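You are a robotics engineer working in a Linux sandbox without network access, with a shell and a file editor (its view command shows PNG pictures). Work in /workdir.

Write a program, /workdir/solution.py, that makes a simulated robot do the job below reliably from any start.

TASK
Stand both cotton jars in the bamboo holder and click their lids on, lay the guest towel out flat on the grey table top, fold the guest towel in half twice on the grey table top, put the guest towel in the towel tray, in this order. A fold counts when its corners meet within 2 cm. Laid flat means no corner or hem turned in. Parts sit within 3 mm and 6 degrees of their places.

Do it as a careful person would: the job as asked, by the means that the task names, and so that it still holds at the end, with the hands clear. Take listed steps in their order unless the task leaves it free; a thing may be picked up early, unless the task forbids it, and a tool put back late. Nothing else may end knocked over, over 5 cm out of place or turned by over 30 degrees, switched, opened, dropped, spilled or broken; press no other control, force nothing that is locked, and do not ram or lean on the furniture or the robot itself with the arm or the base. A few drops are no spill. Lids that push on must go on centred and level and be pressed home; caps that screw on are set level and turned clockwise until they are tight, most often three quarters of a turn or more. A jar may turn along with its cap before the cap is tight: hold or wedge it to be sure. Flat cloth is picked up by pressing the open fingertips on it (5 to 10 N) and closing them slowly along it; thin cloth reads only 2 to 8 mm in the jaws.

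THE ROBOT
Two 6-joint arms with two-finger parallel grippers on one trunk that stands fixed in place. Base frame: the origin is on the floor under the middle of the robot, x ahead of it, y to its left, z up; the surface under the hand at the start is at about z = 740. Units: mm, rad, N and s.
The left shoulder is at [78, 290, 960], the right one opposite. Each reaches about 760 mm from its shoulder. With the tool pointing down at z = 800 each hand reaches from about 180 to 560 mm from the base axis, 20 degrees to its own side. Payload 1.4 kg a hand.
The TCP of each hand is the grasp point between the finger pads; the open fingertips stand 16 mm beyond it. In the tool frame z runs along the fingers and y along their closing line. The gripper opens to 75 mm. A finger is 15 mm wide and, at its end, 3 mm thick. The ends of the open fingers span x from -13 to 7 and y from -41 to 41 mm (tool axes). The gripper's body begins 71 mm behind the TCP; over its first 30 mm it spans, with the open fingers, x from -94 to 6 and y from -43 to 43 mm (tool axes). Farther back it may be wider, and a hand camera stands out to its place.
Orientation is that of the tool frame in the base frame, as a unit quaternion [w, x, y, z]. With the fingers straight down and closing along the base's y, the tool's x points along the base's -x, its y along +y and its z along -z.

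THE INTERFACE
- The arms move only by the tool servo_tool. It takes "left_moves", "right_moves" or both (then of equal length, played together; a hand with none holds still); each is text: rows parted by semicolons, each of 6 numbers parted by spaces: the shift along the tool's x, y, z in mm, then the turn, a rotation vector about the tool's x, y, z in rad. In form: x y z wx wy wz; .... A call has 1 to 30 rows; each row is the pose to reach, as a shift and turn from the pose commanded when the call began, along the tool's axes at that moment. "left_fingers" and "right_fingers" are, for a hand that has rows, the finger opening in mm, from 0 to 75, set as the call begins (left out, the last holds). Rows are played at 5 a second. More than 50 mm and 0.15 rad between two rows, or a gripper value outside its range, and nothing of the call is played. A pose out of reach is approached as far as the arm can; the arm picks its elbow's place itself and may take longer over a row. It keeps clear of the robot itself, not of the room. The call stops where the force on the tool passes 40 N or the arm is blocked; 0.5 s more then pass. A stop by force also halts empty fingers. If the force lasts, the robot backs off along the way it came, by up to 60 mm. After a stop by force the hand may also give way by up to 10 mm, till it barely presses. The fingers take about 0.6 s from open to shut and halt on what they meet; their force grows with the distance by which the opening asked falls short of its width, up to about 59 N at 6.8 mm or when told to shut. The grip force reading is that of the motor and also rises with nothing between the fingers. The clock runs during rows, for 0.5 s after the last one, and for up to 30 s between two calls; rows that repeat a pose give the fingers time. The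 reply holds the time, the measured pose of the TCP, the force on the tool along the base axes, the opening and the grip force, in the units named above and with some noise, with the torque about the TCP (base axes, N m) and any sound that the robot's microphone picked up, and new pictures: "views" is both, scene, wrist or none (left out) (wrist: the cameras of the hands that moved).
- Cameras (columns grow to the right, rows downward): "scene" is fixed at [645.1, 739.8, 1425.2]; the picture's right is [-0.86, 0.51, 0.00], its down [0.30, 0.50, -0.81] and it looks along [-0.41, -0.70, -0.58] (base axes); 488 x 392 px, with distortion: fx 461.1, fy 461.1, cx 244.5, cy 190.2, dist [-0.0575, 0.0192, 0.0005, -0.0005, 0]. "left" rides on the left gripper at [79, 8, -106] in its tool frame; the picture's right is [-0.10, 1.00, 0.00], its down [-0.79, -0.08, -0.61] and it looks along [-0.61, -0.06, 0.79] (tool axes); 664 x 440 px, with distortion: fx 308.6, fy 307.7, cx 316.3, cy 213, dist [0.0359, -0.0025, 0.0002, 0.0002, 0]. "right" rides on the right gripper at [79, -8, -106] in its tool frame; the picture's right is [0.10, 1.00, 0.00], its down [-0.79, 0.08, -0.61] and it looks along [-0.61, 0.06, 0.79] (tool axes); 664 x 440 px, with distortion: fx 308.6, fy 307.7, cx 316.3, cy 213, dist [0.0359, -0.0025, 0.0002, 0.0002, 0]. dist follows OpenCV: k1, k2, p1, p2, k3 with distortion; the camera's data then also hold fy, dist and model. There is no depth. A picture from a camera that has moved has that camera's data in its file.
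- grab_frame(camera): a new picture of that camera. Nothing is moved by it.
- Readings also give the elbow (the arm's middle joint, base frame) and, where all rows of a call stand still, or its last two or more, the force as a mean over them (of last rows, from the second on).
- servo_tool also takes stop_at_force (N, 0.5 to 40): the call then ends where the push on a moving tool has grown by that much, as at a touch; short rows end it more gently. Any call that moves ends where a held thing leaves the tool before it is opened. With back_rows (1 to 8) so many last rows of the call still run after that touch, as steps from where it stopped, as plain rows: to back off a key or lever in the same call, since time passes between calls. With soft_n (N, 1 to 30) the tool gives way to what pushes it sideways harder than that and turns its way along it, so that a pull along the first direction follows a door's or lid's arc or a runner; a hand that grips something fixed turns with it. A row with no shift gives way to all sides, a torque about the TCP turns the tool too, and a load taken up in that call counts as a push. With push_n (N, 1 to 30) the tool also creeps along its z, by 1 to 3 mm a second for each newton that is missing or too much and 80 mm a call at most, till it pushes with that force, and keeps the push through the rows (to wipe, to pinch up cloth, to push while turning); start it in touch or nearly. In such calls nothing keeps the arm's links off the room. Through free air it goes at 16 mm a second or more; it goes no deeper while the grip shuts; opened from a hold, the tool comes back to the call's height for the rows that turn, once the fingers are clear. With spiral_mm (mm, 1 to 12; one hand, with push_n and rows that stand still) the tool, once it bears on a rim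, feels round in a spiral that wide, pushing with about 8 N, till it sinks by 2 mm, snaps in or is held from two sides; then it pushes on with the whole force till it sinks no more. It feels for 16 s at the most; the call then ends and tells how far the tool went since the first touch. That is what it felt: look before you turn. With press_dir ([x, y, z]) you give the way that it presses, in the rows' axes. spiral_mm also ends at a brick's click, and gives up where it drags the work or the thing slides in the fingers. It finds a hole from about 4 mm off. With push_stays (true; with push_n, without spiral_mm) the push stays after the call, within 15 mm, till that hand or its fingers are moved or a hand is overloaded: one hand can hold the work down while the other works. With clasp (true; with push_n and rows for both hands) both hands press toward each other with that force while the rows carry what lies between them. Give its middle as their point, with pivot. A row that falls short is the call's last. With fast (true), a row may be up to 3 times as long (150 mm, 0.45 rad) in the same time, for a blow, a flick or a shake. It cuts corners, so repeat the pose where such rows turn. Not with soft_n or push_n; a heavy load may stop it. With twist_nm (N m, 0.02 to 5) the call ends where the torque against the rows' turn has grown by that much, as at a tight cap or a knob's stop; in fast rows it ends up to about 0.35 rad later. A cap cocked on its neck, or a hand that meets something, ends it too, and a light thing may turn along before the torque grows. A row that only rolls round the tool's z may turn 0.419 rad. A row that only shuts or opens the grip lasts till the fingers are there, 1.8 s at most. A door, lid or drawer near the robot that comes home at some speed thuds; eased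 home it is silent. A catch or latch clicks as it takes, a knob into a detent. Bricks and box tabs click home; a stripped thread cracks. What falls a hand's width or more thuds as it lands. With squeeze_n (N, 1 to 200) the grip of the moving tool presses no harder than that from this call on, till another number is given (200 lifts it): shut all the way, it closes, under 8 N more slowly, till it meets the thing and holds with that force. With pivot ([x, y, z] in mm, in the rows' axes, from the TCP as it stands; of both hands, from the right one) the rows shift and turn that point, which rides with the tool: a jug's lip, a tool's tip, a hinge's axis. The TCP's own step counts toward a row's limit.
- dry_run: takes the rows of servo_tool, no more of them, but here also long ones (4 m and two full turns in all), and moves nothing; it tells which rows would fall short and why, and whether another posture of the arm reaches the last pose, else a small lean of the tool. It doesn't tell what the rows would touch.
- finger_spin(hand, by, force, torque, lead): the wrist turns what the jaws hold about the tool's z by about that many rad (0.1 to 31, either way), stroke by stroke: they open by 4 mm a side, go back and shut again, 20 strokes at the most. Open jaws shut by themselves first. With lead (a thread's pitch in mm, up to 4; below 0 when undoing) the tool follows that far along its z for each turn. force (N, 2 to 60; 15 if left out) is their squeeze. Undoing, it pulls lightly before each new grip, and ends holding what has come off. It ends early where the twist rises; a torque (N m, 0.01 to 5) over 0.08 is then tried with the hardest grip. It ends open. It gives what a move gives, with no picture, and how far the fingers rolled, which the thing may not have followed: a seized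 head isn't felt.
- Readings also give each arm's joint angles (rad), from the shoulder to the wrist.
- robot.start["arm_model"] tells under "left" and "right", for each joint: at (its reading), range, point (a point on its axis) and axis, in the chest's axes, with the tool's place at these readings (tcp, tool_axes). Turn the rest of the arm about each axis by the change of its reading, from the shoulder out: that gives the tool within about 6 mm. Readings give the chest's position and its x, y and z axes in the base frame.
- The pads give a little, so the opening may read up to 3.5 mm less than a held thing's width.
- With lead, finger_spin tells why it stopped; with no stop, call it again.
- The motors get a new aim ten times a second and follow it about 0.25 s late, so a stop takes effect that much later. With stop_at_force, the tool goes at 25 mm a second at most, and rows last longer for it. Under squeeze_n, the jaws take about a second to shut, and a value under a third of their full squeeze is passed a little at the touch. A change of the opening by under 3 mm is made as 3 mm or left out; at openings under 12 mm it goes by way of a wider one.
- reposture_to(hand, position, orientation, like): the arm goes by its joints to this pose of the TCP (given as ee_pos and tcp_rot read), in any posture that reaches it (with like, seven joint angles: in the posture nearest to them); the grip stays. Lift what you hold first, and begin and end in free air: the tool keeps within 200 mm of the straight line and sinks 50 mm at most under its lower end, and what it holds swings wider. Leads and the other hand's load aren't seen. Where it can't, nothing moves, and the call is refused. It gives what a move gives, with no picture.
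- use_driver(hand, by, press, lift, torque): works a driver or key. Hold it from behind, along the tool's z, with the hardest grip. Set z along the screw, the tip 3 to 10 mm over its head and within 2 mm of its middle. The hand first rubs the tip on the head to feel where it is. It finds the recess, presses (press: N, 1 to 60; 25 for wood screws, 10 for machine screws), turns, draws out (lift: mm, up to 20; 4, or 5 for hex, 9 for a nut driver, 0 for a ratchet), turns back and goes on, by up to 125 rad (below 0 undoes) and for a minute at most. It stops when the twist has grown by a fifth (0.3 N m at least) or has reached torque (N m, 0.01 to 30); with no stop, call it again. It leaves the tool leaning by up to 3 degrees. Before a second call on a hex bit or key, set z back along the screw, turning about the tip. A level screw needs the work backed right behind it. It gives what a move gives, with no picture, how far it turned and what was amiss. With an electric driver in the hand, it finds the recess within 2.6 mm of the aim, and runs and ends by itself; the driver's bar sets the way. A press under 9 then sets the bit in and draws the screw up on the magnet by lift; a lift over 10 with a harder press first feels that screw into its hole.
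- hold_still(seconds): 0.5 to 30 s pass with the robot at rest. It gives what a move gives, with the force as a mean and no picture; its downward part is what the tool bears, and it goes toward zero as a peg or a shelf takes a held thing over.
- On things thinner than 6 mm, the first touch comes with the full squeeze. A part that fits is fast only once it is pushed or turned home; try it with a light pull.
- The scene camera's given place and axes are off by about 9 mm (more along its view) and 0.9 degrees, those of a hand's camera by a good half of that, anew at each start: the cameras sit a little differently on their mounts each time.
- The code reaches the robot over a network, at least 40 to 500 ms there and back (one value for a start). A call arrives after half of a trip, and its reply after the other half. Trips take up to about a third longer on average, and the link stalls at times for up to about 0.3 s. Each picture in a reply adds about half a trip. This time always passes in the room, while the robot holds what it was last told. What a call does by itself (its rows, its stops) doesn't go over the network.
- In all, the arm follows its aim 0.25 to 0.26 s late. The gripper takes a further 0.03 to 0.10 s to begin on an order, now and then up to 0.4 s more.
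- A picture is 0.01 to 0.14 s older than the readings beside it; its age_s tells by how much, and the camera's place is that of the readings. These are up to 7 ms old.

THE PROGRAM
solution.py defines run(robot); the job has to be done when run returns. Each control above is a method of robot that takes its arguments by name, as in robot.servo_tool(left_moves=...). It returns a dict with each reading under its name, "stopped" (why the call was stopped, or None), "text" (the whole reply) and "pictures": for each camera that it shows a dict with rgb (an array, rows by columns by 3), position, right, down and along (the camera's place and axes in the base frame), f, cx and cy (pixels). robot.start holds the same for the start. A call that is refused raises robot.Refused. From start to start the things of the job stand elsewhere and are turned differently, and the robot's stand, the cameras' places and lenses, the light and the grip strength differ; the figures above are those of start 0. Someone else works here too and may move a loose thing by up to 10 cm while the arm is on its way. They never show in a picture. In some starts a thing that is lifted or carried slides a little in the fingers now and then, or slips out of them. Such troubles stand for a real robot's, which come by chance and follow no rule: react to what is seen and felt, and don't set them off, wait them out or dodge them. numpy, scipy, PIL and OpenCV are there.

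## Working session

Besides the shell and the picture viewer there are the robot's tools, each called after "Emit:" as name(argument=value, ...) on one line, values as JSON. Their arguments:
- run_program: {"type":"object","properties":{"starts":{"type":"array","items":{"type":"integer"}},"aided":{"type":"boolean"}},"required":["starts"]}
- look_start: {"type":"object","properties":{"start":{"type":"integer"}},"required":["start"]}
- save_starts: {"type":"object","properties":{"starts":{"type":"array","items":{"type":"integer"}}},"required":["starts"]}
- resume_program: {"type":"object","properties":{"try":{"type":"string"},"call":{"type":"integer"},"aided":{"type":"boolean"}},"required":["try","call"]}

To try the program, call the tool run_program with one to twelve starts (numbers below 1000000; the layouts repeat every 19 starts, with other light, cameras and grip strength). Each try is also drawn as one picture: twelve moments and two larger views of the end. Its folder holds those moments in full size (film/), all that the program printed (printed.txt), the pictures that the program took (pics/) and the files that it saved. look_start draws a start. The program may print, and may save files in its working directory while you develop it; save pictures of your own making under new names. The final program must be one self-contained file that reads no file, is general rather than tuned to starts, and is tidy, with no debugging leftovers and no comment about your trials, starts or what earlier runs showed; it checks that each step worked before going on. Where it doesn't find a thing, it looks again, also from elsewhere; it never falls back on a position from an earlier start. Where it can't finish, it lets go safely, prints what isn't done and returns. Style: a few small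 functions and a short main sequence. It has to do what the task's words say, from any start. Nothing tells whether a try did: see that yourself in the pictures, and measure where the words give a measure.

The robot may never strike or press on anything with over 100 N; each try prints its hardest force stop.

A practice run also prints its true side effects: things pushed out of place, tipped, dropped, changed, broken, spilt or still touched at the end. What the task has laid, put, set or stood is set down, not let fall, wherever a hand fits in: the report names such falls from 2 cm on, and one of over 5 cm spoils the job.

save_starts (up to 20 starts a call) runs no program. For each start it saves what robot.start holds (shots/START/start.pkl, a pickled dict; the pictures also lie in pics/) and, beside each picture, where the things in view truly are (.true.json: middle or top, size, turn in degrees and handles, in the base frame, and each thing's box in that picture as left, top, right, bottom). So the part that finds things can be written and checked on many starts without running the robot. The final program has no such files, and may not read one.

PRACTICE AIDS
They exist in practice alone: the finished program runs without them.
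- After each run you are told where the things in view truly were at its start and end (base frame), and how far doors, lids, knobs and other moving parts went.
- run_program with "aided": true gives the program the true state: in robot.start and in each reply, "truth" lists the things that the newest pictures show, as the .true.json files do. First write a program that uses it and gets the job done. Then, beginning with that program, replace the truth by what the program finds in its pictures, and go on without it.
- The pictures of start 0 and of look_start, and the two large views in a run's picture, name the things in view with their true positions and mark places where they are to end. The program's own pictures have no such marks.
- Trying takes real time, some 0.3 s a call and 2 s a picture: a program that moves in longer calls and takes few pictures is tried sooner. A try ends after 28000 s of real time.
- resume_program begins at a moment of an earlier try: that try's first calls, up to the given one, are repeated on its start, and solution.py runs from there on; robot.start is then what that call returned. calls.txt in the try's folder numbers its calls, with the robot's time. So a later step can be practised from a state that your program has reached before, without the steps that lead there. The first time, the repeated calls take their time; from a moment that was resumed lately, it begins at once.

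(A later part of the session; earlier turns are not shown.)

```bash
cd /workdir; sed -n 1,520p src/p6_towel.py
```

```text
# ---------------------------------------------------------------- seeing the towel

LONG, SHORT = 412.0, 290.0
Corner = namedtuple("Corner", "flaw place inward")


def line_through(points):
    """The middle and direction of some points, and how far they stray from that line."""
    middle = points.mean(0)
    _, spread, axes = np.linalg.svd(points - middle, full_matrices=False)
    return middle, axes[0] * np.sign(axes[0] @ (points[-1] - points[0])), spread[1] / np.sqrt(len(points))


def crossing(point, direction, other, other_direction):
    return point + direction * ((other - point) @ left_of(other_direction)) / (direction @ left_of(other_direction))


class Cloth:
    """The towel's outline, anticlockwise in steps of 2 mm, as some views show it at a height over the table."""

    def __init__(self, views, near, height=3):
        self.views, self.grid = views, Grid(near, 480, 2)
        votes = evidence(views, "teal", self.grid, TABLE + height)
        self.teal = cv2.morphologyEx((votes > 0).astype(np.uint8), cv2.MORPH_OPEN, np.ones((3, 3), np.uint8))
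        rims = [rim[::-1, 0] * self.grid.cell + self.grid.places[0, 0]
                for rim in cv2.findContours(self.teal, cv2.RETR_EXTERNAL, cv2.CHAIN_APPROX_NONE)[0] if len(rim) > 40]
        if not rims:
            raise Failed("the towel is not to be seen")
        rim = max(rims, key=lambda rim: len(rim) - length(rim - near[:2]).min())
        rim = gaussian_filter1d(rim.astype(float), 1.2, axis=0, mode="wrap")
        run = np.r_[0, np.cumsum(length(np.roll(rim, -1, 0) - rim))]
        self.outline = np.stack([np.interp(np.arange(0, run[-1], 2), run[:-1], v, period=run[-1]) for v in rim.T], -1)
        self.middle = self.outline.mean(0)
        self.share = cv2.contourArea(self.outline.astype(np.float32)) / (LONG * SHORT)
        self.hidden = self.grid.read(cv2.dilate((votes == 0).astype(np.float32), np.ones((9, 9))), self.outline) > 0

    @cached_property
    def corners(self):
        """The places where the outline turns between two straight legs, those most like a towel's corner first."""
        outline = self.outline
        before, after = (unit(sign * (np.roll(outline, -18 * sign, 0) - outline)) for sign in (-1, 1))
        bend = np.arctan2((left_of(before) * after).sum(1), (before * after).sum(1))
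        corners = []
        for at in np.flatnonzero((bend == maximum_filter1d(bend, 25, mode="wrap")) & (bend > 0.7)):
            if np.take(self.hidden, at + np.arange(-10, 11), mode="wrap").any():
                continue
            legs = (at + np.array([np.arange(-30, -3), np.arange(4, 31)])) % len(outline)
            (one, coming, stray), (other, going, stray_too) = (line_through(outline[leg[~self.hidden[leg]]]) for leg in legs)
            angle = np.arctan2(left_of(coming) @ going, coming @ going)
            if 0.6 < angle < 2.7:
                place = crossing(one, coming, other, going)
                flaw = 3 * abs(angle - np.pi / 2) + stray + stray_too + 0.25 * length(outline - place).min()
                corners.append(Corner(flaw, place, unit(going - coming)))
        return sorted(corners, key=by_first)

    def corner_near(self, place, reach, flaw=np.inf):
        near = [corner for corner in self.corners if length(corner.place - place) < reach and corner.flaw < flaw]
        return min(near, key=lambda corner: length(corner.place - place), default=None)

    def corner_at(self, place, axes, stretch=(10, 45)):
        """Where two edges meet near a place, given the two ways into the cloth.

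        The second edge is taken at a stretch of it, by the distances from the corner; None if that is not seen.
        """
        facing = left_of(unit(np.roll(self.outline, -3, 0) - np.roll(self.outline, 3, 0))) @ axes.T
        for more, edge in itertools.product((45, 0, 0), (0, 1)):
            off, along = ((self.outline - place) @ axes[[edge, 1 - edge]].T).T
            first, last = stretch if edge else (10, 45)
            on = ~self.hidden & (facing[:, edge] > 0.7) & (abs(off) < 48) & (along > first) & (along < last + more)
            if on.sum() >= 3:
                place = place + np.median(off[on]) * axes[edge]
        return place if on.sum() >= 3 else None

    def box(self, away):
        """The corners of the tightest rectangle round the towel: far left, far right, near left, near right."""
        box = cv2.boxPoints(cv2.minAreaRect(self.outline.astype(np.float32))).astype(float)
        box = box[np.argsort(-box @ away)]
        return np.vstack([pair[np.argsort(-pair @ left_of(away))] for pair in (box[:2], box[2:])])

    @cached_property
    def creases(self):
        """How much darker each cell is than those round it, as along the edge of a layer that lies on another."""
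        total, weight = 0.0, 1e-6
        for view in self.views:
            light, seen = view.from_above(view.layers["light"], self.grid, TABLE + 8)
            total, weight = total + (1 - light / (cv2.GaussianBlur(light, (0, 0), 3) + 0.01)) * seen**4, weight + seen**4
        return total / weight

    def edge_shows(self, start, direction):
        """How plainly an edge, begun at a corner about along a direction, goes on over other cloth."""
        inner, best = cv2.erode(self.teal, np.ones((13, 13), np.uint8)), 0.0
        for angle in heading(direction) + np.linspace(-0.2, 0.2, 21):
            line = start + np.arange(40, 300, 2)[:, None] * toward(angle)
            line = line[self.grid.read(inner, line) > 0.5][:40]
            if len(line) > 20:
                best = max(best, np.median(self.grid.read(self.creases, line)))
        return best


def look_at(scene, places, distance):
    """Views of {arm: place}, at once where the arms leave each other room."""
    poses = {arm: scene.viewpoint(arm, at_height(place, TABLE), distance) for arm, place in places.items()}
    poses = {arm: pose for arm, pose in poses.items() if pose is not None}
    if len(poses) == 2 and apart(poses) > 15:
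        return scene.look(poses, room=90, fingers=75)
    views = []
    for arm, pose in poses.items():
        other = scene.rig.other(arm)
        if not holds(other):
            scene.park(other)
        if apart({arm: pose, other: None}) > 0:
            views += scene.look({arm: pose}, room=90, fingers=75)
    return views


def see_towel(scene, near, height=3):
    """Look at the towel with the free hands, from place to place, till all of its outline has been seen."""
    arms, tried = [arm for arm in scene.rig.arms if not holds(arm)], [near + 1000]
    aside = left_of(unit(near)) * 70 * (len(arms) - 1)
    views = look_at(scene, {arm: near + arm.side * aside for arm in arms}, 420)
    for _ in range(7):
        cloth = Cloth(views, near, height)
        hidden = cloth.outline[cloth.hidden]
        hidden = hidden[length(hidden[:, None] - tried).min(1, initial=99) > 70]
        if len(arms) == 1:
            hidden = hidden[length(hidden - scene.rig.other(arms[0]).place[:2]) > 230]
        if not len(hidden):
            break
        tried.append(hidden[(length(hidden[:, None] - hidden) < 120).sum(1).argmax()])
        place = tried[-1] + 20 * unit(tried[-1] - cloth.middle)
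        views += look_at(scene, {min(arms, key=lambda arm: arm.distance(place)): place}, 400)
    SHOW(views, cloth)
    return cloth


def find_towel(scene, near):
    """Look for the towel where it should be, then in the tray and all over the table."""
    for place in [near, scene.one("tray").place[:2], (420, 0), (380, 300), (380, -300), (600, 150), (600, -150)]:
        with suppress(Failed):
            cloth = see_towel(scene, np.array(place, float))
            if cloth.share > 0.1:
                return cloth
    raise Failed("the towel is not to be found")


# ---------------------------------------------------------------- gripping and carrying cloth

CLOTH_TILTS = np.radians([0, 6, 12, -8, 18, -16, 24, -24, 30, 36, 42, 47, 54, 60, 67, 75, 82, 90])
PINCH_INSET, PINCH_OPENING, CLOTH_SQUEEZE = 45.0, 60, 40
# A pinch of one layer reads less than this, and the edge of all four more than that.
ONE_LAYER, FOUR_LAYERS = 6.8, 8.3
# To take so many layers by their edge: how far from it and how high they are pinned, the openings, the most roll,
# the force on the table (a fingertip that is pressed hard sticks, so long sweeps are light), and the edge's height.
BITES = {1: (20, 3.3, [38, 0], 0.1, 13, 3), 2: (35, 6.1, [52, 39, 26, 0], 0.3, 7, 11),
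         4: (52, 12.5, [72, 58, 44, 31, 20, 0], 0.66, 8, 16)}
# A grip shuts in steps, each with its pose and opening. One on an edge has the hand's yaw and tilt, that edge's
# place and height, the way into the cloth, and the way and distance from the nearer corner.
Grip = namedtuple("Grip", "cost poses openings force yaw tilt edge height inward aside", defaults=[None] * 9)
NO_GRIP = Grip(np.inf)


def fingertips(pose):
    return carry(pose, [-4.6 * np.tanh(10 * pose[2, 0]), 0, 16])


def tips_at(place, rotation):
    return frame(place - fingertips(frame(rotation=rotation)), rotation)


def holds(arm):
    return 1.2 < arm.opening < 25


def apart(poses):
    """How much room there is to spare between the two arms at {arm: pose, or None as it stands}."""
    one, other = (arm.body(pose) for arm, pose in poses.items())
    return length(one[:, None] - other).min() - 105


def possible(scene, arm, pose, opening=10):
    """Whether a pose is in reach and has room; the fingertips may be on the table or in the tray."""
    tray = scene.one("tray")
    within = outside("tray", carry(inverse(tray.pose), fingertips(pose))) < -8 - opening / 2
    return arm.slack(pose) > 0.06 and scene.room(arm, shifted(pose, 12 * UP), opening, [tray] * int(within)) > 9


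def carrying(scene, arm, place, grip=None):
    """The most upright pose with the shut fingertips at a place; an edge that they hold is kept level if it can be."""
    bearing = arm.bearing(place)
    spin = 0 if grip is None else grip.yaw - bearing

    def cost(lean):
        slant = 0 if grip is None else abs(np.sin(lean[0]) * np.cos(spin - lean[1]) - np.sin(grip.tilt))
        return abs(lean[0]) + abs(lean[1]) / 6 + 2 * slant

    leans = sorted(itertools.product(CLOTH_TILTS, (0, 0.5, -0.5, 1, -1, 1.5, -1.5)), key=cost)
    poses = (tips_at(place, aimed(bearing + swerve, tilt, spin - swerve)) for tilt, swerve in leans)
    return next((pose for pose in poses if possible(scene, arm, pose)), None)


def leaned(scene, arm, pose, back, angles, opening=10):
    """A pose turned about its fingertips, so that they point against a direction, by the first angle that is possible."""
    poses = (tips_at(fingertips(pose), turn(at_height(angle * left_of(back), 0)) @ pose[:3, :3]) for angle in angles)
    return next((pose for pose in poses if possible(scene, arm, pose, opening)), None)


def slant(grip, pose):
    """How far from level the edge is that a grip has taken, with the hand at a pose."""
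    return np.inf if pose is None else abs(np.arcsin(pose[2, 0]) + grip.tilt)


def plan_pinch(scene, arm, place, height=1):
    """The easiest way to pinch up the top layer at a place."""
    best = NO_GRIP
    for swerve in sorted(np.radians(np.arange(-75, 76, 15)), key=abs):
        if abs(swerve) >= best.cost:
            break
        poses = (tips_at(at_height(place, TABLE + height), aimed(arm.bearing(place) + swerve, tilt)) for tilt in CLOTH_TILTS)
        pose = next((pose for pose in poses if possible(scene, arm, pose, PINCH_OPENING)), None)
        if pose is not None:
            cost = abs(swerve) + 2 * np.arccos(-pose[2, 2]) ** 2
            best = min(best, Grip(cost, [pose, pose], [PINCH_OPENING, 0], 9), key=by_first)
    return best


def plan_bite(scene, arm, corner, aside, inward, layers):
    """The ways to take cloth by its edge, beside a corner, most upright first.

    The inner finger pins the cloth, and the hand rolls so that the outer one sweeps along the table and under it.
    """
    (bite, rise, openings, most, force, height), edge = BITES[layers], corner + aside
    pin = at_height(edge + bite * inward, TABLE - 1.5 + rise)
    widths = np.maximum(openings, 2.7 * layers)
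    rolls = np.arcsin(np.minimum(rise / widths, most))
    sides = sorted((left_of(inward), -left_of(inward)), key=lambda side: -side @ toward(arm.bearing(edge)))
    for tilt, side in itertools.product(CLOTH_TILTS[:12], sides):
        poses = (tips_at(pin - width / 2 * at_height(np.cos(roll) * inward, np.sin(roll)),
                         turn(at_height(-roll * left_of(inward), 0)) @ aimed(heading(side), tilt))
                 for width, roll in zip(widths, rolls))
        grip = Grip(abs(tilt), list(poses), openings, force, heading(side), tilt, edge, height, inward, aside)
        if fits(scene, arm, grip):
            yield grip


def fits(scene, arm, grip):
    return all(possible(scene, arm, grip.poses[step], max(10, grip.openings[step])) for step in (0, -1))


def aim_again(view, grip):
    """A grip on an edge, moved to where a close view shows that edge and its corner; None if they aren't there."""
    corner, inset = grip.edge - grip.aside, length(grip.aside)
    seen = Cloth([view], grip.edge, grip.height).corner_at(corner, np.array([unit(grip.aside), grip.inward]),
                                                           (inset - 8, inset + 8))
    DBG("aim", view.arm.name, seen is not None and np.array([unit(grip.aside), grip.inward]) @ (seen - corner), "corner", corner)
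    if seen is None:
        return None
    return grip._replace(poses=[shifted(pose, at_height(seen - corner, 0)) for pose in grip.poses])


def touch_down(scene, poses, force, heights=(25, 12, 6, 2)):
    """Lower the fingertips to {arm: pose} and press; tell how much higher than that they come to rest."""
    scene.rig.move({arm: [shifted(pose, z * UP) for z in heights] for arm, pose in poses.items()}, 22, touching=True)
    scene.rig.move({arm: [arm.pressing(shifted(arm.pose, -2 * UP), force)] for arm in poses}, step=6, touching=True)
    return {arm: UP * (fingertips(arm.pose) - fingertips(pose)) for arm, pose in poses.items()}


def grasp(scene, grips):
    """Press the open fingertips down at {arm: grip}, shut them and lift a little; tell whether all hold cloth."""
    rig, first, overs = scene.rig, next(iter(grips.values())), {}
    for arm, grip in grips.items():
        poses = [raised(backed(grip.poses[0], back), grip.poses[0][2, 3] + 100) for back in (45, 90, 0)]
        overs[arm] = next((pose for pose in poses if possible(scene, arm, pose, grip.openings[0])), poses[-1])
    scene.go(overs, room=80, fingers=first.openings[0])
    if first.edge is not None:
        grips = {view.arm: aim_again(view, grips[view.arm]) for view in rig.views(*grips)}
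        if any(grip is None for grip in grips.values()):
            return False
    rest = touch_down(scene, {arm: grip.poses[0] for arm, grip in grips.items()}, first.force if first.edge is None else 9)
    for step, opening in list(enumerate(first.openings))[1:]:
        ways = {arm: [arm.pressing(shifted(grip.poses[step], rest[arm]), grip.force)] for arm, grip in grips.items()}
        if rig.move(ways, 10 if len(first.openings) == 2 else 7, rest=0 if opening else 4, fingers=opening, squeeze_n=CLOTH_SQUEEZE, touching=True):
            DBG("JAM", step, str(rig.reply["stopped"])[:70])
            rig.move(ways, rest=4, fingers=opening, touching=True)
    rig.move({arm: [shifted(grip.poses[-1], 25 * UP)] for arm, grip in grips.items()}, step=12)
    DBG("lifted", *["%s tilt %.0f rest %.0f op %.1f" % (a.name, np.degrees(np.arccos(-g.poses[0][2, 2])), rest[a][2], a.opening) for a, g in grips.items()], TRUE(*grips))
    return all(holds(arm) for arm in grips)


def smooth_out(scene, arm, pose, openings, onward=np.zeros(2)):
    """Undo a pinch: press down at a pose and open step by step, so that the fingertips spread the ridge again."""
    pose = shifted(pose, touch_down(scene, {arm: pose}, 9, (6, 0))[arm])
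    for opening in openings:
        scene.rig.move({arm: [arm.pressing(shifted(pose, at_height(onward * (opening - 16), 0)), 9)]},
                       step=7, rest=1, fingers=opening, touching=True)
    lift_off(scene, arm)


def pinch(scene, grips, most):
    """Pinch up cloth: harder if a hand comes up empty; lightly and crosswise if it reads more than it should."""
    grasp(scene, grips)
    for arm, grip in grips.items():
        if arm.opening > most:
            smooth_out(scene, arm, shifted(grip.poses[0], 5 * UP), (30, PINCH_OPENING))
            turned = tips_at(fingertips(grip.poses[0]) + 3 * UP, grip.poses[0][:3, :3] @ about_z(np.pi / 2 * arm.side))
            pose = turned if possible(scene, arm, turned, 45) else grip.poses[0]
            grasp(scene, {arm: Grip(0, [pose, pose], [45, 0], 5)})
        if not holds(arm):
            grasp(scene, {arm: grip._replace(force=15)})
    return all(holds(arm) for arm in grips)


def bring(scene, ways, grips=None, step=30, **options):
    """Move the fingertips, with what they hold, in straight lines through {arm: [place, ...]}."""
    ways, poses = {arm: np.vstack([fingertips(arm.aim), way]) for arm, way in ways.items()}, {}
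    pieces = int(max(length(np.diff(way, axis=0)).max() for way in ways.values()) / 110) + 1
    for arm, way in ways.items():
        poses[arm] = [arm.aim]
        for place in np.linspace(way[:-1], way[1:], pieces + 1)[1:].swapaxes(0, 1).reshape(-1, 3):
            pose = carrying(scene, arm, place, grips and grips[arm])
            poses[arm].append(poses[arm][-1] if pose is None else pose)
            if pose is None: DBG("no pose", arm.name, place)
    if scene.rig.move({arm: way[1:] for arm, way in poses.items()}, step, **options):
        DBG("STOPPED", NEWS())
        scene.go({arm: way[-1] for arm, way in poses.items()}, step=step)


def lift_off(scene, *arms):
    scene.rig.move({arm: [shifted(arm.pose, 30 * UP), shifted(arm.pose, 75 * UP)] for arm in arms}, step=15)
    DBG("released", TRUE())


def release(scene, *arms, opening=30):
    scene.rig.stay(arms, 3, fingers=opening)
    lift_off(scene, *arms)


def pat(scene, poses):
    """Press down with the shut fingertips at {arm: pose}, where a grip has left the cloth curled up."""
    scene.go({arm: shifted(pose, 50 * UP) for arm, pose in poses.items()}, fingers=0, rest=1)
    touch_down(scene, poses, 10, (30, 18, 9, 3, 0))
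    scene.rig.stay(poses, 2, touching=True)
    lift_off(scene, *poses)


# ---------------------------------------------------------------- laying the towel out

Station = namedtuple("Station", "middle away")
GRIP_INSET = 13.0
# The hands' way when they lay the hanging towel down: how far from the station's middle, and how high.
LAY = np.array([(-215, 312), (-185, 278), (-70, 226), (20, 156), (90, 60), (124, 10)])


def station_points(station, across, deep):
    """A place by its distances to the left of the station's middle and away from the robot."""
    return station.middle + np.multiply.outer(across, left_of(station.away)) + np.multiply.outer(deep, station.away)


def laying_way(station, arm, span):
    places = np.maximum(station_points(station, arm.side * span / 2, LAY[:, 0]), [200, -np.inf])
    return np.c_[places, TABLE + LAY[:, 1]]


def plan_hem(scene, ends, goals, away):
    """Grips for both hands near the ends of a hem, by which it can be brought to {arm: places}, facing a way."""
    along, grips = unit(ends[1] - ends[0]), {}
    for arm, end in zip(scene.rig.arms, ends):
        for grip in itertools.islice(plan_bite(scene, arm, end, arm.side * GRIP_INSET * along, left_of(along), 1), 4):
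            grips[arm] = grip._replace(yaw=grip.yaw + heading(away) - heading(grip.inward))
            if all(carrying(scene, arm, place, grips[arm]) is not None for place in goals[arm]):
                break
        else:
            return None
    return grips


def clearance(station, points):
    """How far some points keep from the towel, as it lies flat at a station."""
    off = points[:, :2] - station.middle
    return np.maximum(abs(off @ left_of(station.away)) - LONG / 2, abs(off @ station.away) - SHORT / 2).min(-1)


def find_station(scene, holder_yields=False):
    """Where on the table the towel can lie flat, with every step of the work in reach."""
    footprints = [footprint(scene.one(kind)) for kind in ("tray", "holder")]
    if holder_yields:
        scene = copy.copy(scene)
        scene.things = scene.all("table", "tray")
    middles, options = Grid((400, -100), 400, 15).places.reshape(-1, 1, 2), []
    corners = np.array([1, -1, 1, -1]) * LONG / 2, np.array([1, 1, -1, -1]) * SHORT / 2
    feet = np.array([arm.foot[:2] for arm in scene.rig.arms * 2])
    for yaw in np.radians(np.arange(-60, 41, 10)):
        stations = Station(middles, toward(yaw))
        held = station_points(stations, *corners)
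        tray, holder = (clearance(stations, points) for points in footprints)
        free = [scene.inside_table(held).min(1) - 5, tray - 10, 22 + holder / 7 if holder_yields else holder - 25]
        near = [np.maximum(held[..., 0] - 245, -held[..., 1] - 520).min(1), (640 - length(held - feet).max(1)) / 4]
        cost = np.log(np.exp(-np.clip(free + near, -200, 200) / 15).sum(0))
        least = np.min(free[:3 - holder_yields], 0)
        options += [(cost[k], Station(middles[k, 0].astype(float), toward(yaw)))
                    for k in np.argsort(cost + 99 * (least < -6))[:12] if least[k] >= -6]
    for cost, station in sorted(options, key=by_first):
        flat = station_points(station, *corners)
        ways = {arm: laying_way(station, arm, LONG - 2 * GRIP_INSET)[[0, -1]] for arm in scene.rig.arms}
        if (all(plan_hem(scene, flat[2:] + off * station.away, ways, station.away) for off in (-10, 20))
                and plan_folds(scene, flat)):
            DBG("station", -15 * cost, station.middle, np.degrees(heading(station.away)))
            return station
    raise Failed("there is no room on the table to lay the towel out")


def pinch_first(scene, choices, height=1, most=ONE_LAYER):
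    """Pinch the towel at the first of some {arm: place} that is in reach and gives a hold."""
    missed = []
    for choice in choices:
        if len(missed) == 3 or any(length(place - other) < 20 for place in choice.values() for other in missed):
            continue
        grips = {arm: plan_pinch(scene, arm, place, height) for arm, place in choice.items()}
        if max(grip.cost for grip in grips.values()) < np.inf:
            poses = {arm: grips[arm].poses[0] if arm in grips else None for arm in scene.rig.arms}
            scene.park(*[arm for arm in poses if arm not in grips and not holds(arm)])
            if apart(poses) < 0:
                continue
            if pinch(scene, grips, most) or len(grips) == 2:
                return all(holds(arm) for arm in grips)
            missed += choice.values()
    return False


def spot_on(corner):
    return corner.place + PINCH_INSET * corner.inward


def trail(scene, station, arm):
    """Lift the towel by what one hand holds, and draw it out across the station."""
    end = station_points(station, arm.side * (LONG / 2 + 10), -40)
    starts = [station_points(station, -arm.side * across, -40) for across in range(280, -200, -20)]
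    start = next(place for place in starts if scene.gap(at_height(place, TABLE)[None]) > 80
                 and carrying(scene, arm, at_height(place, TABLE + 490)) is not None)
    bring(scene, {arm: [at_height((arm.place[:2] + start) / 2, TABLE + 300), at_height(start, TABLE + 490)]}, rest=2)
    bring(scene, {arm: [at_height(end, TABLE + max(40, 490 - length(start - end)))]})
    DBG("trailed", arm.opening, TRUE(arm))


def span_of(arms):
    return length(fingertips(arms[0].pose) - fingertips(arms[1].pose))


def spread(scene, station):
    """Lift the towel by both hands, stretch it between them and lay it down; tell where they let go."""
    arms = scene.rig.arms
    span = max(span_of(arms) - 20, 220)
    bring(scene, {arm: laying_way(station, arm, span)[:1] for arm in arms})
    while span < 490 and span - span_of(arms) < 20 and all(holds(arm) for arm in arms):
        span += 35
        bring(scene, {arm: laying_way(station, arm, span)[:1] for arm in arms}, step=12)
    span = span_of(arms)
    DBG("taut", span, [a.opening for a in arms], TRUE(*arms))
    bring(scene, {arm: laying_way(station, arm, span) for arm in arms})
    held = np.array([fingertips(arm.pose)[:2] for arm in arms])
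    release(scene, *arms, opening=50)
    return held


def likely_corners(cloth, fresh):
    """Places to pinch, the likeliest to be a true corner first; a fresh heap is best taken where it sticks out."""
    def promise(corner):
        return corner.flaw if corner.flaw < 2.5 and not fresh else 15 - length(corner.place - cloth.middle) / 30

    return [spot_on(corner) for corner in sorted(cloth.corners, key=promise)] + [cloth.middle]


def spread_from_heap(scene, station, spots, **options):
    """Hang the towel by one corner, take what then trails last, which is a corner too, and spread it by both."""
    if not pinch_first(scene, [{arm: place} for place in spots
                               for arm in sorted(scene.rig.arms, key=lambda arm: arm.distance(place))], **options):
        return None
    one, two = sorted(scene.rig.arms, key=holds, reverse=True)
    trail(scene, station, one)
    if not holds(one):
        return None
    cloth = see_towel(scene, station_points(station, two.side * 110, -40))
    corners = sorted(cloth.corners, key=lambda corner: corner.flaw - length(corner.place - one.place[:2]) / 12)
    return spread(scene, station) if pinch_first(scene, [{two: spot_on(corner)} for corner in corners]) else None


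def spread_from_peak(scene, station, cloth, held):
    """The towel lies doubled along its diagonal: spread it by the upper free corner and that one's far neighbour."""
    choices = []
    for peak in cloth.corners:
        other = held[length(held - peak.place).argmax()]
        if peak.flaw < 5 and off_segment(peak.place, *held) > 110:
            leg = max((about_z(angle)[:2, :2] @ peak.inward for angle in (-np.pi / 4, np.pi / 4)),
                      key=lambda leg: leg @ (other - peak.place))
            corner = cloth.corner_near(other, 75)
            places = sorted([spot_on(peak), other if corner is None else spot_on(corner)],
                            key=lambda place: -place @ left_of(station.away))
            DBG("peak", peak.place, peak.flaw, "shows %.3f" % cloth.edge_shows(peak.place, leg))
            choices.append((peak.flaw - 200 * cloth.edge_shows(peak.place, leg), dict(zip(scene.rig.arms, places))))
    return spread(scene, station) if pinch_first(scene, [choice for _, choice in sorted(choices, key=by_first)]) else None


def near_hem(cloth, station):
    """The ends of the towel's near side, if that is long and straight and the towel lies mostly open behind it."""
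    box = cloth.box(station.away)
    along = unit(box[3] - box[2])
    course = unit(np.roll(cloth.outline, -3, 0) - np.roll(cloth.outline, 3, 0))
    side = cloth.outline[(course @ along > 0.85) & ((cloth.outline - box[2]) @ left_of(along) < 45)]
    if cloth.share < 0.55 or len(side) < 140 or np.ptp(side @ along) < 325:
        return None
    ends = side[[(side @ along).argmin(), (side @ along).argmax()]]
    corners = [cloth.corner_near(end, 15, 4) for end in ends]
    return np.array([end if corner is None else corner.place for end, corner in zip(ends, corners)])


def spread_from_side(scene, station, ends, inward):
    """Pinch the top layer near both ends of a side, and spread the towel by these."""
    places = [end + 32 * (arm.side * unit(ends[1] - ends[0]) + inward) for arm, end in zip(scene.rig.arms, ends)]
    if pinch_first(scene, [dict(zip(scene.rig.arms, places))]):
```

```bash
cd /workdir; sed -n 520,893p src/p6_towel.py
```

```text
    if pinch_first(scene, [dict(zip(scene.rig.arms, places))]):
        spread(scene, station)


def spread_from_hem(scene, station, ends):
    """Take the near hem by its ends, let the towel hang out and lay it down again."""
    span = length(ends[1] - ends[0]) - 2 * GRIP_INSET
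    ways = {arm: laying_way(station, arm, span) for arm in scene.rig.arms}
    grips = plan_hem(scene, ends, {arm: way[[0, -1]] for arm, way in ways.items()}, station.away)
    if grips is None or not (grasp(scene, grips) or any(holds(arm) for arm in grips)):
        spread_from_side(scene, station, ends, left_of(unit(ends[1] - ends[0])))
    elif all(holds(arm) for arm in grips):
        bring(scene, {arm: way[:1] for arm, way in ways.items()}, grips, rest=2)
        DBG("hanging", HANG(), TRUE(*ways))
        bring(scene, ways, grips)
        release(scene, *ways)


def flat_corners(cloth, station):
    """The towel's four corners, if it lies flat with its long sides across."""
    corners = [cloth.corner_near(place, 30, 4.5) for place in cloth.box(station.away)]
    if any(corner is None for corner in corners):
        return None
    places = np.array([corner.place for corner in corners])
    sides = length(places[[0, 2, 0, 1]] - places[[1, 3, 2, 3]])
    DBG("sides", sides, "share %.2f" % cloth.share, places.round().tolist())
    return places if cloth.share > 0.94 and (abs(sides - [LONG, LONG, SHORT, SHORT]) < [20, 20, 14, 14]).all() else None


def hands_off(scene):
    """Set down whatever cloth the hands still hold, and take them off it."""
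    arms = [arm for arm in scene.rig.arms if holds(arm)]
    if arms:
        bring(scene, {arm: [at_height(fingertips(arm.pose), TABLE + 30)] for arm in arms})
    arms = [arm for arm in scene.rig.arms if arm.opening < 25]
    if arms:
        release(scene, *arms, opening=50)


def lay_flat(scene, station, near, open_corner=None):
    """Spread the towel till it lies flat where it can be folded, and tell its corners."""
    held, hem_tries = None, 0
    if open_corner is not None:
        spots = [open_corner.place + inset * open_corner.axes.sum(0) for inset in (38, 55)]
        held, near = spread_from_heap(scene, station, spots, height=12, most=11), station.middle
    for count in range(ROUNDS):
        hands_off(scene)
        cloth = find_towel(scene, near); LIMIT()
        corners, ends, strip = flat_corners(cloth, station), near_hem(cloth, station), neat(cloth, station.away, STRIP)
        DBG("ROUND", count, "share %.2f" % cloth.share, "hem", ends is not None and ends.round().tolist())
        if corners is not None and plan_folds(scene, corners):
            return corners
        if ends is not None and hem_tries < 6:
            spread_from_hem(scene, station, ends)
            held, hem_tries = None, hem_tries + 1
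        elif strip is not None and count % 3 == 0:
            spread_from_side(scene, station, strip[:2], unit(strip[2] - strip[0]))
            held = None
        elif held is not None and length(held[0] - held[1]) > 365:
            spread_from_peak(scene, station, cloth, held)
            held = None
        else:
            held, hem_tries = spread_from_heap(scene, station, likely_corners(cloth, count == 0)), 0
        near = station.middle
    raise Failed("the towel would not lie flat")


# ---------------------------------------------------------------- folding the towel and putting it away

ROUNDS = 40
WING = 0.92
# A fold: how far from its corner the end is held, how high it is lifted, how far that draws the other end
# nearer, and the way down to that end in two stages, each after a look: how far short of it, and how high.
Fold = namedtuple("Fold", "inset top draw stages")
FIRST = Fold(GRIP_INSET, 165, 100, [[(115, 140), (60, 95), (32, 60)], [(10, 30), (0, 14)]])
SECOND = Fold(70, 230, 140, [[(192, 190), (132, 140)], [(77, 85)], [(46, 50), (26, 24)]])
STRIP, PACKET = (428, 150), (212, 152)
# The inner layer of the second fold comes out longer, so the first fold sets it back by so much at the end
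# that will be lifted, and forward by so much at the other.
SET_BACK, SET_FORWARD = 17, 6
# The folded towel is held by its open end, so far from its hems.
PACKET_INSET = 50
# The hand's way up from the table with it: how far toward the closed end, how high, and how far the hand leans.
LIFT = [(20, 90, 0.5), (50, 160, 0.2), (70, 215, 0)]
# Its way down into the tray, from the tray's middle; where the first lean is out of reach, it goes toward the second.
TRAY_WAY = [(97, 211, 0, 0.45), (93, 174, 0, 0.45), (45, 131, 0.15, 0.6), (-10, 78, 0.36, 0.2),
            (-42, 36, 0.75, 0.35), (-46, 15, 0.75, 0.35)]
Move = namedtuple("Move", "cost arm grip goal")
# The corner where the four layers lie free, and the ways from there along the hems and along the open end.
OpenCorner = namedtuple("OpenCorner", "place axes")


def corner_again(view, place, axes, height):
    """Where a corner is now, as one view shows it near where it should be; None if it isn't there."""
    seen = Cloth([view], place, height).corner_at(place, np.array(axes))
    DBG("again", view.arm.name, place, seen is not None and np.array(axes) @ (seen - place))
    return seen


def plan_folds(scene, corners):
    """The grips for the first fold; None if that or any later step is out of reach."""
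    away = left_of(unit(corners[3] - corners[2]))
    goals = {arm: [at_height(end - arm.side * GRIP_INSET * left_of(away) + deep * away, TABLE + height)
                   for deep, height in ((0, FIRST.top), (SHORT - FIRST.draw, 14))]
             for arm, end in zip(scene.rig.arms, corners[2:])}
    grips = plan_hem(scene, corners[2:], goals, away)
    return grips if grips and plan_second_fold(scene, corners[2:] + (SHORT - FIRST.draw) * away) else None


def fold_once(scene, corners):
    """Lift the near hem, which draws the far one nearer, and lay it on that; tell whether it got there."""
    arms, grips = scene.rig.arms, plan_folds(scene, corners)
    if not grasp(scene, grips):
        return False
    bring(scene, {arm: [at_height(grip.edge, TABLE + FIRST.top)] for arm, grip in grips.items()}, grips, step=18)
    far = corners[:2] + FIRST.draw * unit(corners[2:] - corners[:2])
    for stage in FIRST.stages:
        DBG("stage", TRUE(*arms))
        along = unit(far[1] - far[0])
        far = [corner_again(view, place, (view.arm.side * along, -left_of(along)), 3)
               for view, place in zip(scene.rig.views(*arms), far)]
        if any(place is None for place in far):
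            return False
        along = unit(far[1] - far[0])
        goals = [end + (arm.side * FIRST.inset + shift) * along - in_jaws(arm) * left_of(along)
                 for arm, end, shift in zip(arms, far, (SET_BACK, SET_FORWARD))]
        bring(scene, {arm: [at_height(goal - short * left_of(along), TABLE + height) for short, height in stage]
                      for arm, goal in zip(arms, goals)}, grips, step=15)
    DBG("over", TRUE(*arms))
    brought = all(holds(arm) for arm in arms)
    curls = {arm: tips_at(at_height(goal + (in_jaws(arm) - 12) * left_of(along), TABLE + 6), arm.aim[:3, :3])
             for arm, goal in zip(arms, goals)}
    release(scene, *arms)
    if brought:
        pat(scene, curls)
    return brought


def in_jaws(arm):
    """How much of a hem lies beyond the fingertips; it is more when they hold it doubled."""
    return 11 if arm.opening < 3 else 28


def plan_second_fold(scene, ends):
    """The easiest way to lay a strip's left end on its right one, given the ends of its hems."""
    along, plans = unit(ends[1] - ends[0]), []
    across, goal = -left_of(along), ends[1] - SECOND.draw * along
    for arm in scene.rig.arms if plan_lift(scene, OpenCorner(goal, np.array([-along, across]))) else ():
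        for grip in itertools.islice(plan_bite(scene, arm, ends[0], SECOND.inset * across, along, 2), 5):
            top, end = (carrying(scene, arm, at_height(place + grip.aside, TABLE + height), grip)
                        for place, height in ((ends[0] + 40 * along, SECOND.top), (goal - 22 * along, 24)))
            if top is None or end is None:
                break
            plans.append(Move(np.arccos(-end[2, 2]) + 2 * slant(grip, end), arm, grip, goal))
    return min(plans, key=by_first, default=None)


def fold_again(scene, ends):
    """Lay the left end of the folded towel on its right one; tell whether it got there."""
    plan = plan_second_fold(scene, ends)
    if plan is None:
        DBG("no second fold")
        return False
    rig, (_, arm, grip, goal) = scene.rig, plan
    scene.park(rig.other(arm))
    if not grasp(scene, {arm: grip}):
        return False
    bring(scene, {arm: [at_height(grip.edge + ahead * grip.inward, TABLE + height)
                        for ahead, height in ((25, 100), (40, SECOND.top))]}, {arm: grip}, step=18)
    for stage in SECOND.stages:
        DBG("stage", arm.opening, TRUE(arm))
        seen = corner_again(rig.views(arm)[0], goal, (-grip.inward, unit(grip.aside)), 11)
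        goal = goal if seen is None else seen
        bring(scene, {arm: [at_height(goal + WING * grip.aside - short * grip.inward, TABLE + height)
                            for short, height in stage]}, {arm: grip}, step=15)
    DBG("over", arm.opening, TRUE(arm), 'lean %.0f' % np.degrees(np.arccos(-arm.pose[2, 2])))
    brought = holds(arm)
    rig.stay([arm], 3, fingers=28)
    rig.move({arm: [shifted(arm.aim, at_height(0.4 * up * grip.inward, up)) for up in (15, 35, 70)]}, step=10)
    return brought


def neat(cloth, away, size):
    """The corners of the rectangle round the folded towel, if it fills that and has about a size."""
    box = cloth.box(away)
    sides = np.sort(length(box[0] - box[1:3]))[::-1]
    fill = cloth.share * LONG * SHORT / sides.prod()
    DBG("box", box.round().tolist(), sides, "fill %.2f" % fill, REL(away))
    return box if fill > 0.82 and (abs(sides - size) < [24, 19]).all() else None


def open_corner(box, toward_it):
    """That corner of the rectangle round the folded towel which lies most in a direction."""
    at = (box @ toward_it).argmax()
    return OpenCorner(box[at], unit(box[np.argsort(-length(box - box[at]))[1:3]] - box[at]))


def fold_twice(scene, station, corners):
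    """Fold the flat towel twice, looking at each fold; tell its open corner, if there is one, and whether it is neat."""
    if not fold_once(scene, corners):
        return None, False
    DBG("FOLD1")
    strip = neat(see_towel(scene, corners[2:].mean(0) + 115 * station.away, 8), station.away, STRIP)
    if strip is None or not fold_again(scene, strip[:2]):
        return None, False
    DBG("FOLD2")
    cloth = see_towel(scene, strip.mean(0), 12)
    corner = open_corner(cloth.box(station.away), station.away - left_of(station.away))
    CLOSE(corner)
    return corner, neat(cloth, station.away, PACKET) is not None


def into_tray(scene, arm, grip, lie):
    """The poses that lay the hanging towel in the tray, its closed end first; None if they are out of reach."""
    rotation = aimed(grip.yaw + heading(lie) - heading(grip.inward), grip.tilt)
    middle = scene.one("tray").place[:2] + (PACKET_INSET - PACKET[1] / 2) * left_of(lie)
    way = []
    for ahead, height, *leans in TRAY_WAY:
        pose = tips_at(at_height(middle + ahead * lie, TABLE + height), rotation)
        way.append(leaned(scene, arm, pose, -lie, np.linspace(*leans, 4)))
        if way[-1] is None:
            return None
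    return way


def plan_lift(scene, corner):
    """The hand and grip that take the folded towel by its open end, and their way into the tray."""
    tray, (inward, across) = scene.one("tray"), corner.axes
    arm = min(scene.rig.arms, key=lambda arm: arm.distance(tray.place))
    plans = []
    for grip in itertools.islice(plan_bite(scene, arm, corner.place, PACKET_INSET * across, inward, 4), 9):
        for lie in (tray.pose[:2, 1], -tray.pose[:2, 1]):
            way = into_tray(scene, arm, grip, lie)
            if way:
                plans.append(Move(2 * grip.cost - abs(way[-1][2, 1]), arm, grip, way))
    return min(plans, key=by_first, default=None)


def slip_out(scene, arm, pose):
    """Let go of an edge at a pose: open with the lower finger kept still, and draw the fingers back."""
    pose = shifted(pose, 11 * pose[:3, 1] * np.sign(pose[2, 1]))
    scene.rig.move({arm: [pose]}, rest=2, fingers=32)
    scene.rig.move({arm: [backed(pose, 50), shifted(backed(pose, 70), 20 * UP)]}, step=10)


def pick_up(scene, corner):
    """Take the folded towel by its open end, with all four layers in the jaws; tell the plan for that, or None."""
    plan = plan_lift(scene, corner)
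    if plan is None: DBG("no lift")
    for _ in range(2 if plan else 0):
        scene.park(scene.rig.other(plan.arm))
        if grasp(scene, {plan.arm: plan.grip}) and plan.arm.opening > FOUR_LAYERS:
            return plan
        if holds(plan.arm):
            scene.rig.move({plan.arm: [shifted(plan.arm.aim, -20 * UP)]}, step=10)
            slip_out(scene, plan.arm, plan.arm.aim)
        DBG("put back", REL())
    return None


def put_away(scene, corner):
    """Carry the folded towel into the tray; tell its open corner, and whether it lies within the rim and still neat."""
    rig, tray = scene.rig, scene.one("tray")
    scene.search(tray)
    plan = pick_up(scene, corner)
    if plan is None:
        return corner, False
    _, arm, grip, way = plan
    start = fingertips(arm.pose)[:2]
    rig.move({arm: [tips_at(at_height(start + ahead * grip.inward, TABLE + height),
                            turn(at_height(-lean * left_of(grip.inward), 0)) @ aimed(grip.yaw, grip.tilt))
                    for ahead, height, lean in LIFT]}, step=15, rest=2)
    DBG("hanging", arm.opening, REL())
    rig.move({arm: arm.swing(arm.aim, way[0])}, step=22, rest=4)
    rig.move({arm: way[1:3]}, step=12)
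    rig.move({arm: way[3:]}, step=10)
    DBG("down", arm.opening, 'leans', [int(np.degrees(np.arcsin(abs(p[2, 1])))) for p in way], REL())
    slip_out(scene, arm, way[-1])
    DBG("TRAY")
    cloth = see_towel(scene, tray.place[:2], 18)
    beyond = outside("tray", carry(inverse(tray.pose), np.insert(cloth.outline, 2, 0, -1))).max()
    outward = unit((fingertips(way[-1]) - fingertips(way[0]))[:2])
    corner = open_corner(cloth.box(outward), outward + left_of(outward))
    DBG("beyond", beyond)
    CLOSE(corner)
    return corner, neat(cloth, outward, PACKET) is not None and beyond < 0


def do_towel(scene):
    """Flatten and fold the towel and put it in the tray, beginning anew wherever a step comes out wrong."""
    heap = scene.one("towel")
    scene.things.remove(heap)
    near, corner = heap.place[:2], None
    for _ in range(8):
        station = find_station(scene)
        corner, good = fold_twice(scene, station, lay_flat(scene, station, near, corner))
        if good:
            corner, good = put_away(scene, corner)
        if good and ENOUGH():
            return
        near = station.middle
    raise Failed("the towel would not fold neatly")


# ---------------------------------------------------------------- making room

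SHIFTS = [at_height(distance * toward(angle), 0) for distance in range(20, 201, 15) for angle in np.arange(18) * np.pi / 9]


def footprint(thing):
    steps = np.linspace(-0.5, 0.5, 9)
    return carry(thing.pose, np.array(list(itertools.product(steps, steps, [0]))) * (*KINDS[thing.kind].size, 0))


def handles(scene, thing, arm, tilt):
    """Poses and openings with which a hand holds the tray by its rim, or the holder by a jar that stands in it."""
    if thing.kind == "tray":
        rims = carry(thing.pose, [(112, 0, 14), (-112, 0, 14), (0, 142, 14), (0, -142, 14)])
        return [(tips_at(rim, aimed(heading(rim - thing.place) + spin, tilt)), 30)
                for rim in rims for spin in (np.pi / 2, -np.pi / 2)]
    return [(hand_on(JARS[0], place, arm.bearing(place) + swerve, tilt), 68)
            for swerve in (0, 0.4, -0.4, 0.8, -0.8) for place in pockets(scene)]


def slide(scene, thing, shift):
    """Slide the tray or the holder along the table; tell whether a hand could get at it."""
    rig = scene.rig
    for tilt, arm in itertools.product(TILTS, sorted(rig.arms, key=lambda arm: arm.distance(thing.place))):
        for pose, opening in handles(scene, thing, arm, tilt):
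            held = [one for one in scene.things if outside(one.kind, carry(inverse(one.pose), pose[:3, 3])) < 12]
            poses = [backed(end, back) for end in (pose, shifted(pose, shift)) for back in (0, 45, 90)]
            if min(arm.slack(one) for one in poses) < 0.1 or min(
                    scene.room(arm, one, opening, held if k < 3 else scene.things) for k, one in enumerate(poses)) < 8:
                continue
            DBG("slide", thing.kind, shift, arm.name, np.degrees(tilt))
            scene.park(rig.other(arm))
            scene.go({arm: poses[2]}, room=40, fingers=opening)
            if not rig.move({arm: [backed(pose, back) for back in (45, 20, 8, 3, 0)]}, 12):
                rig.stay([arm], 6, fingers=0, squeeze_n=SQUEEZE)
                rig.move({arm: [poses[3]]}, step=6, rest=1)
                scene.moved(thing, shifted(thing.pose, at_height(arm.place - pose[:3, 3], 0)))
                rig.stay([arm], 4, fingers=opening)
            rig.move({arm: [backed(arm.pose, 45), backed(arm.pose, 90)]}, 20)
            return True
    return False


def slide_clear(scene, thing, clear):
    """Slide a thing the shortest free way, till a measure of its footprint's room is met."""
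    own = [thing] + scene.all(*LOOSE)
    for _ in range(3):
        points = footprint(thing)
        if clear(points) > -15:
            return
        room, margin = min(15, scene.gap(points, own)), min(130, scene.inside_table(points).min())
        if not any(slide(scene, thing, shift) for shift in SHIFTS if clear(points + shift) > 0
                   and scene.inside_table(points + shift).min() >= margin and scene.gap(points + shift, own) >= room):
            return
        scene.search(thing)


def make_room(scene):
    """Draw the tray out from under the robot's platform, and the holder off the place where the towel is to lie."""
    slide_clear(scene, scene.one("tray"), lambda points: scene.stand_gap(points + 88 * UP) - 10)
    station = find_station(scene, holder_yields=True)
    slide_clear(scene, scene.one("holder"), lambda points: clearance(station, points) - 42)


def put_back(scene, homes):
    """Slide back to {thing: place} what has been moved aside."""
    for thing, home in homes.items():
        if length(home - thing.place) > 35:
            scene.search(thing)
            slide(scene, thing, home - thing.place)
```

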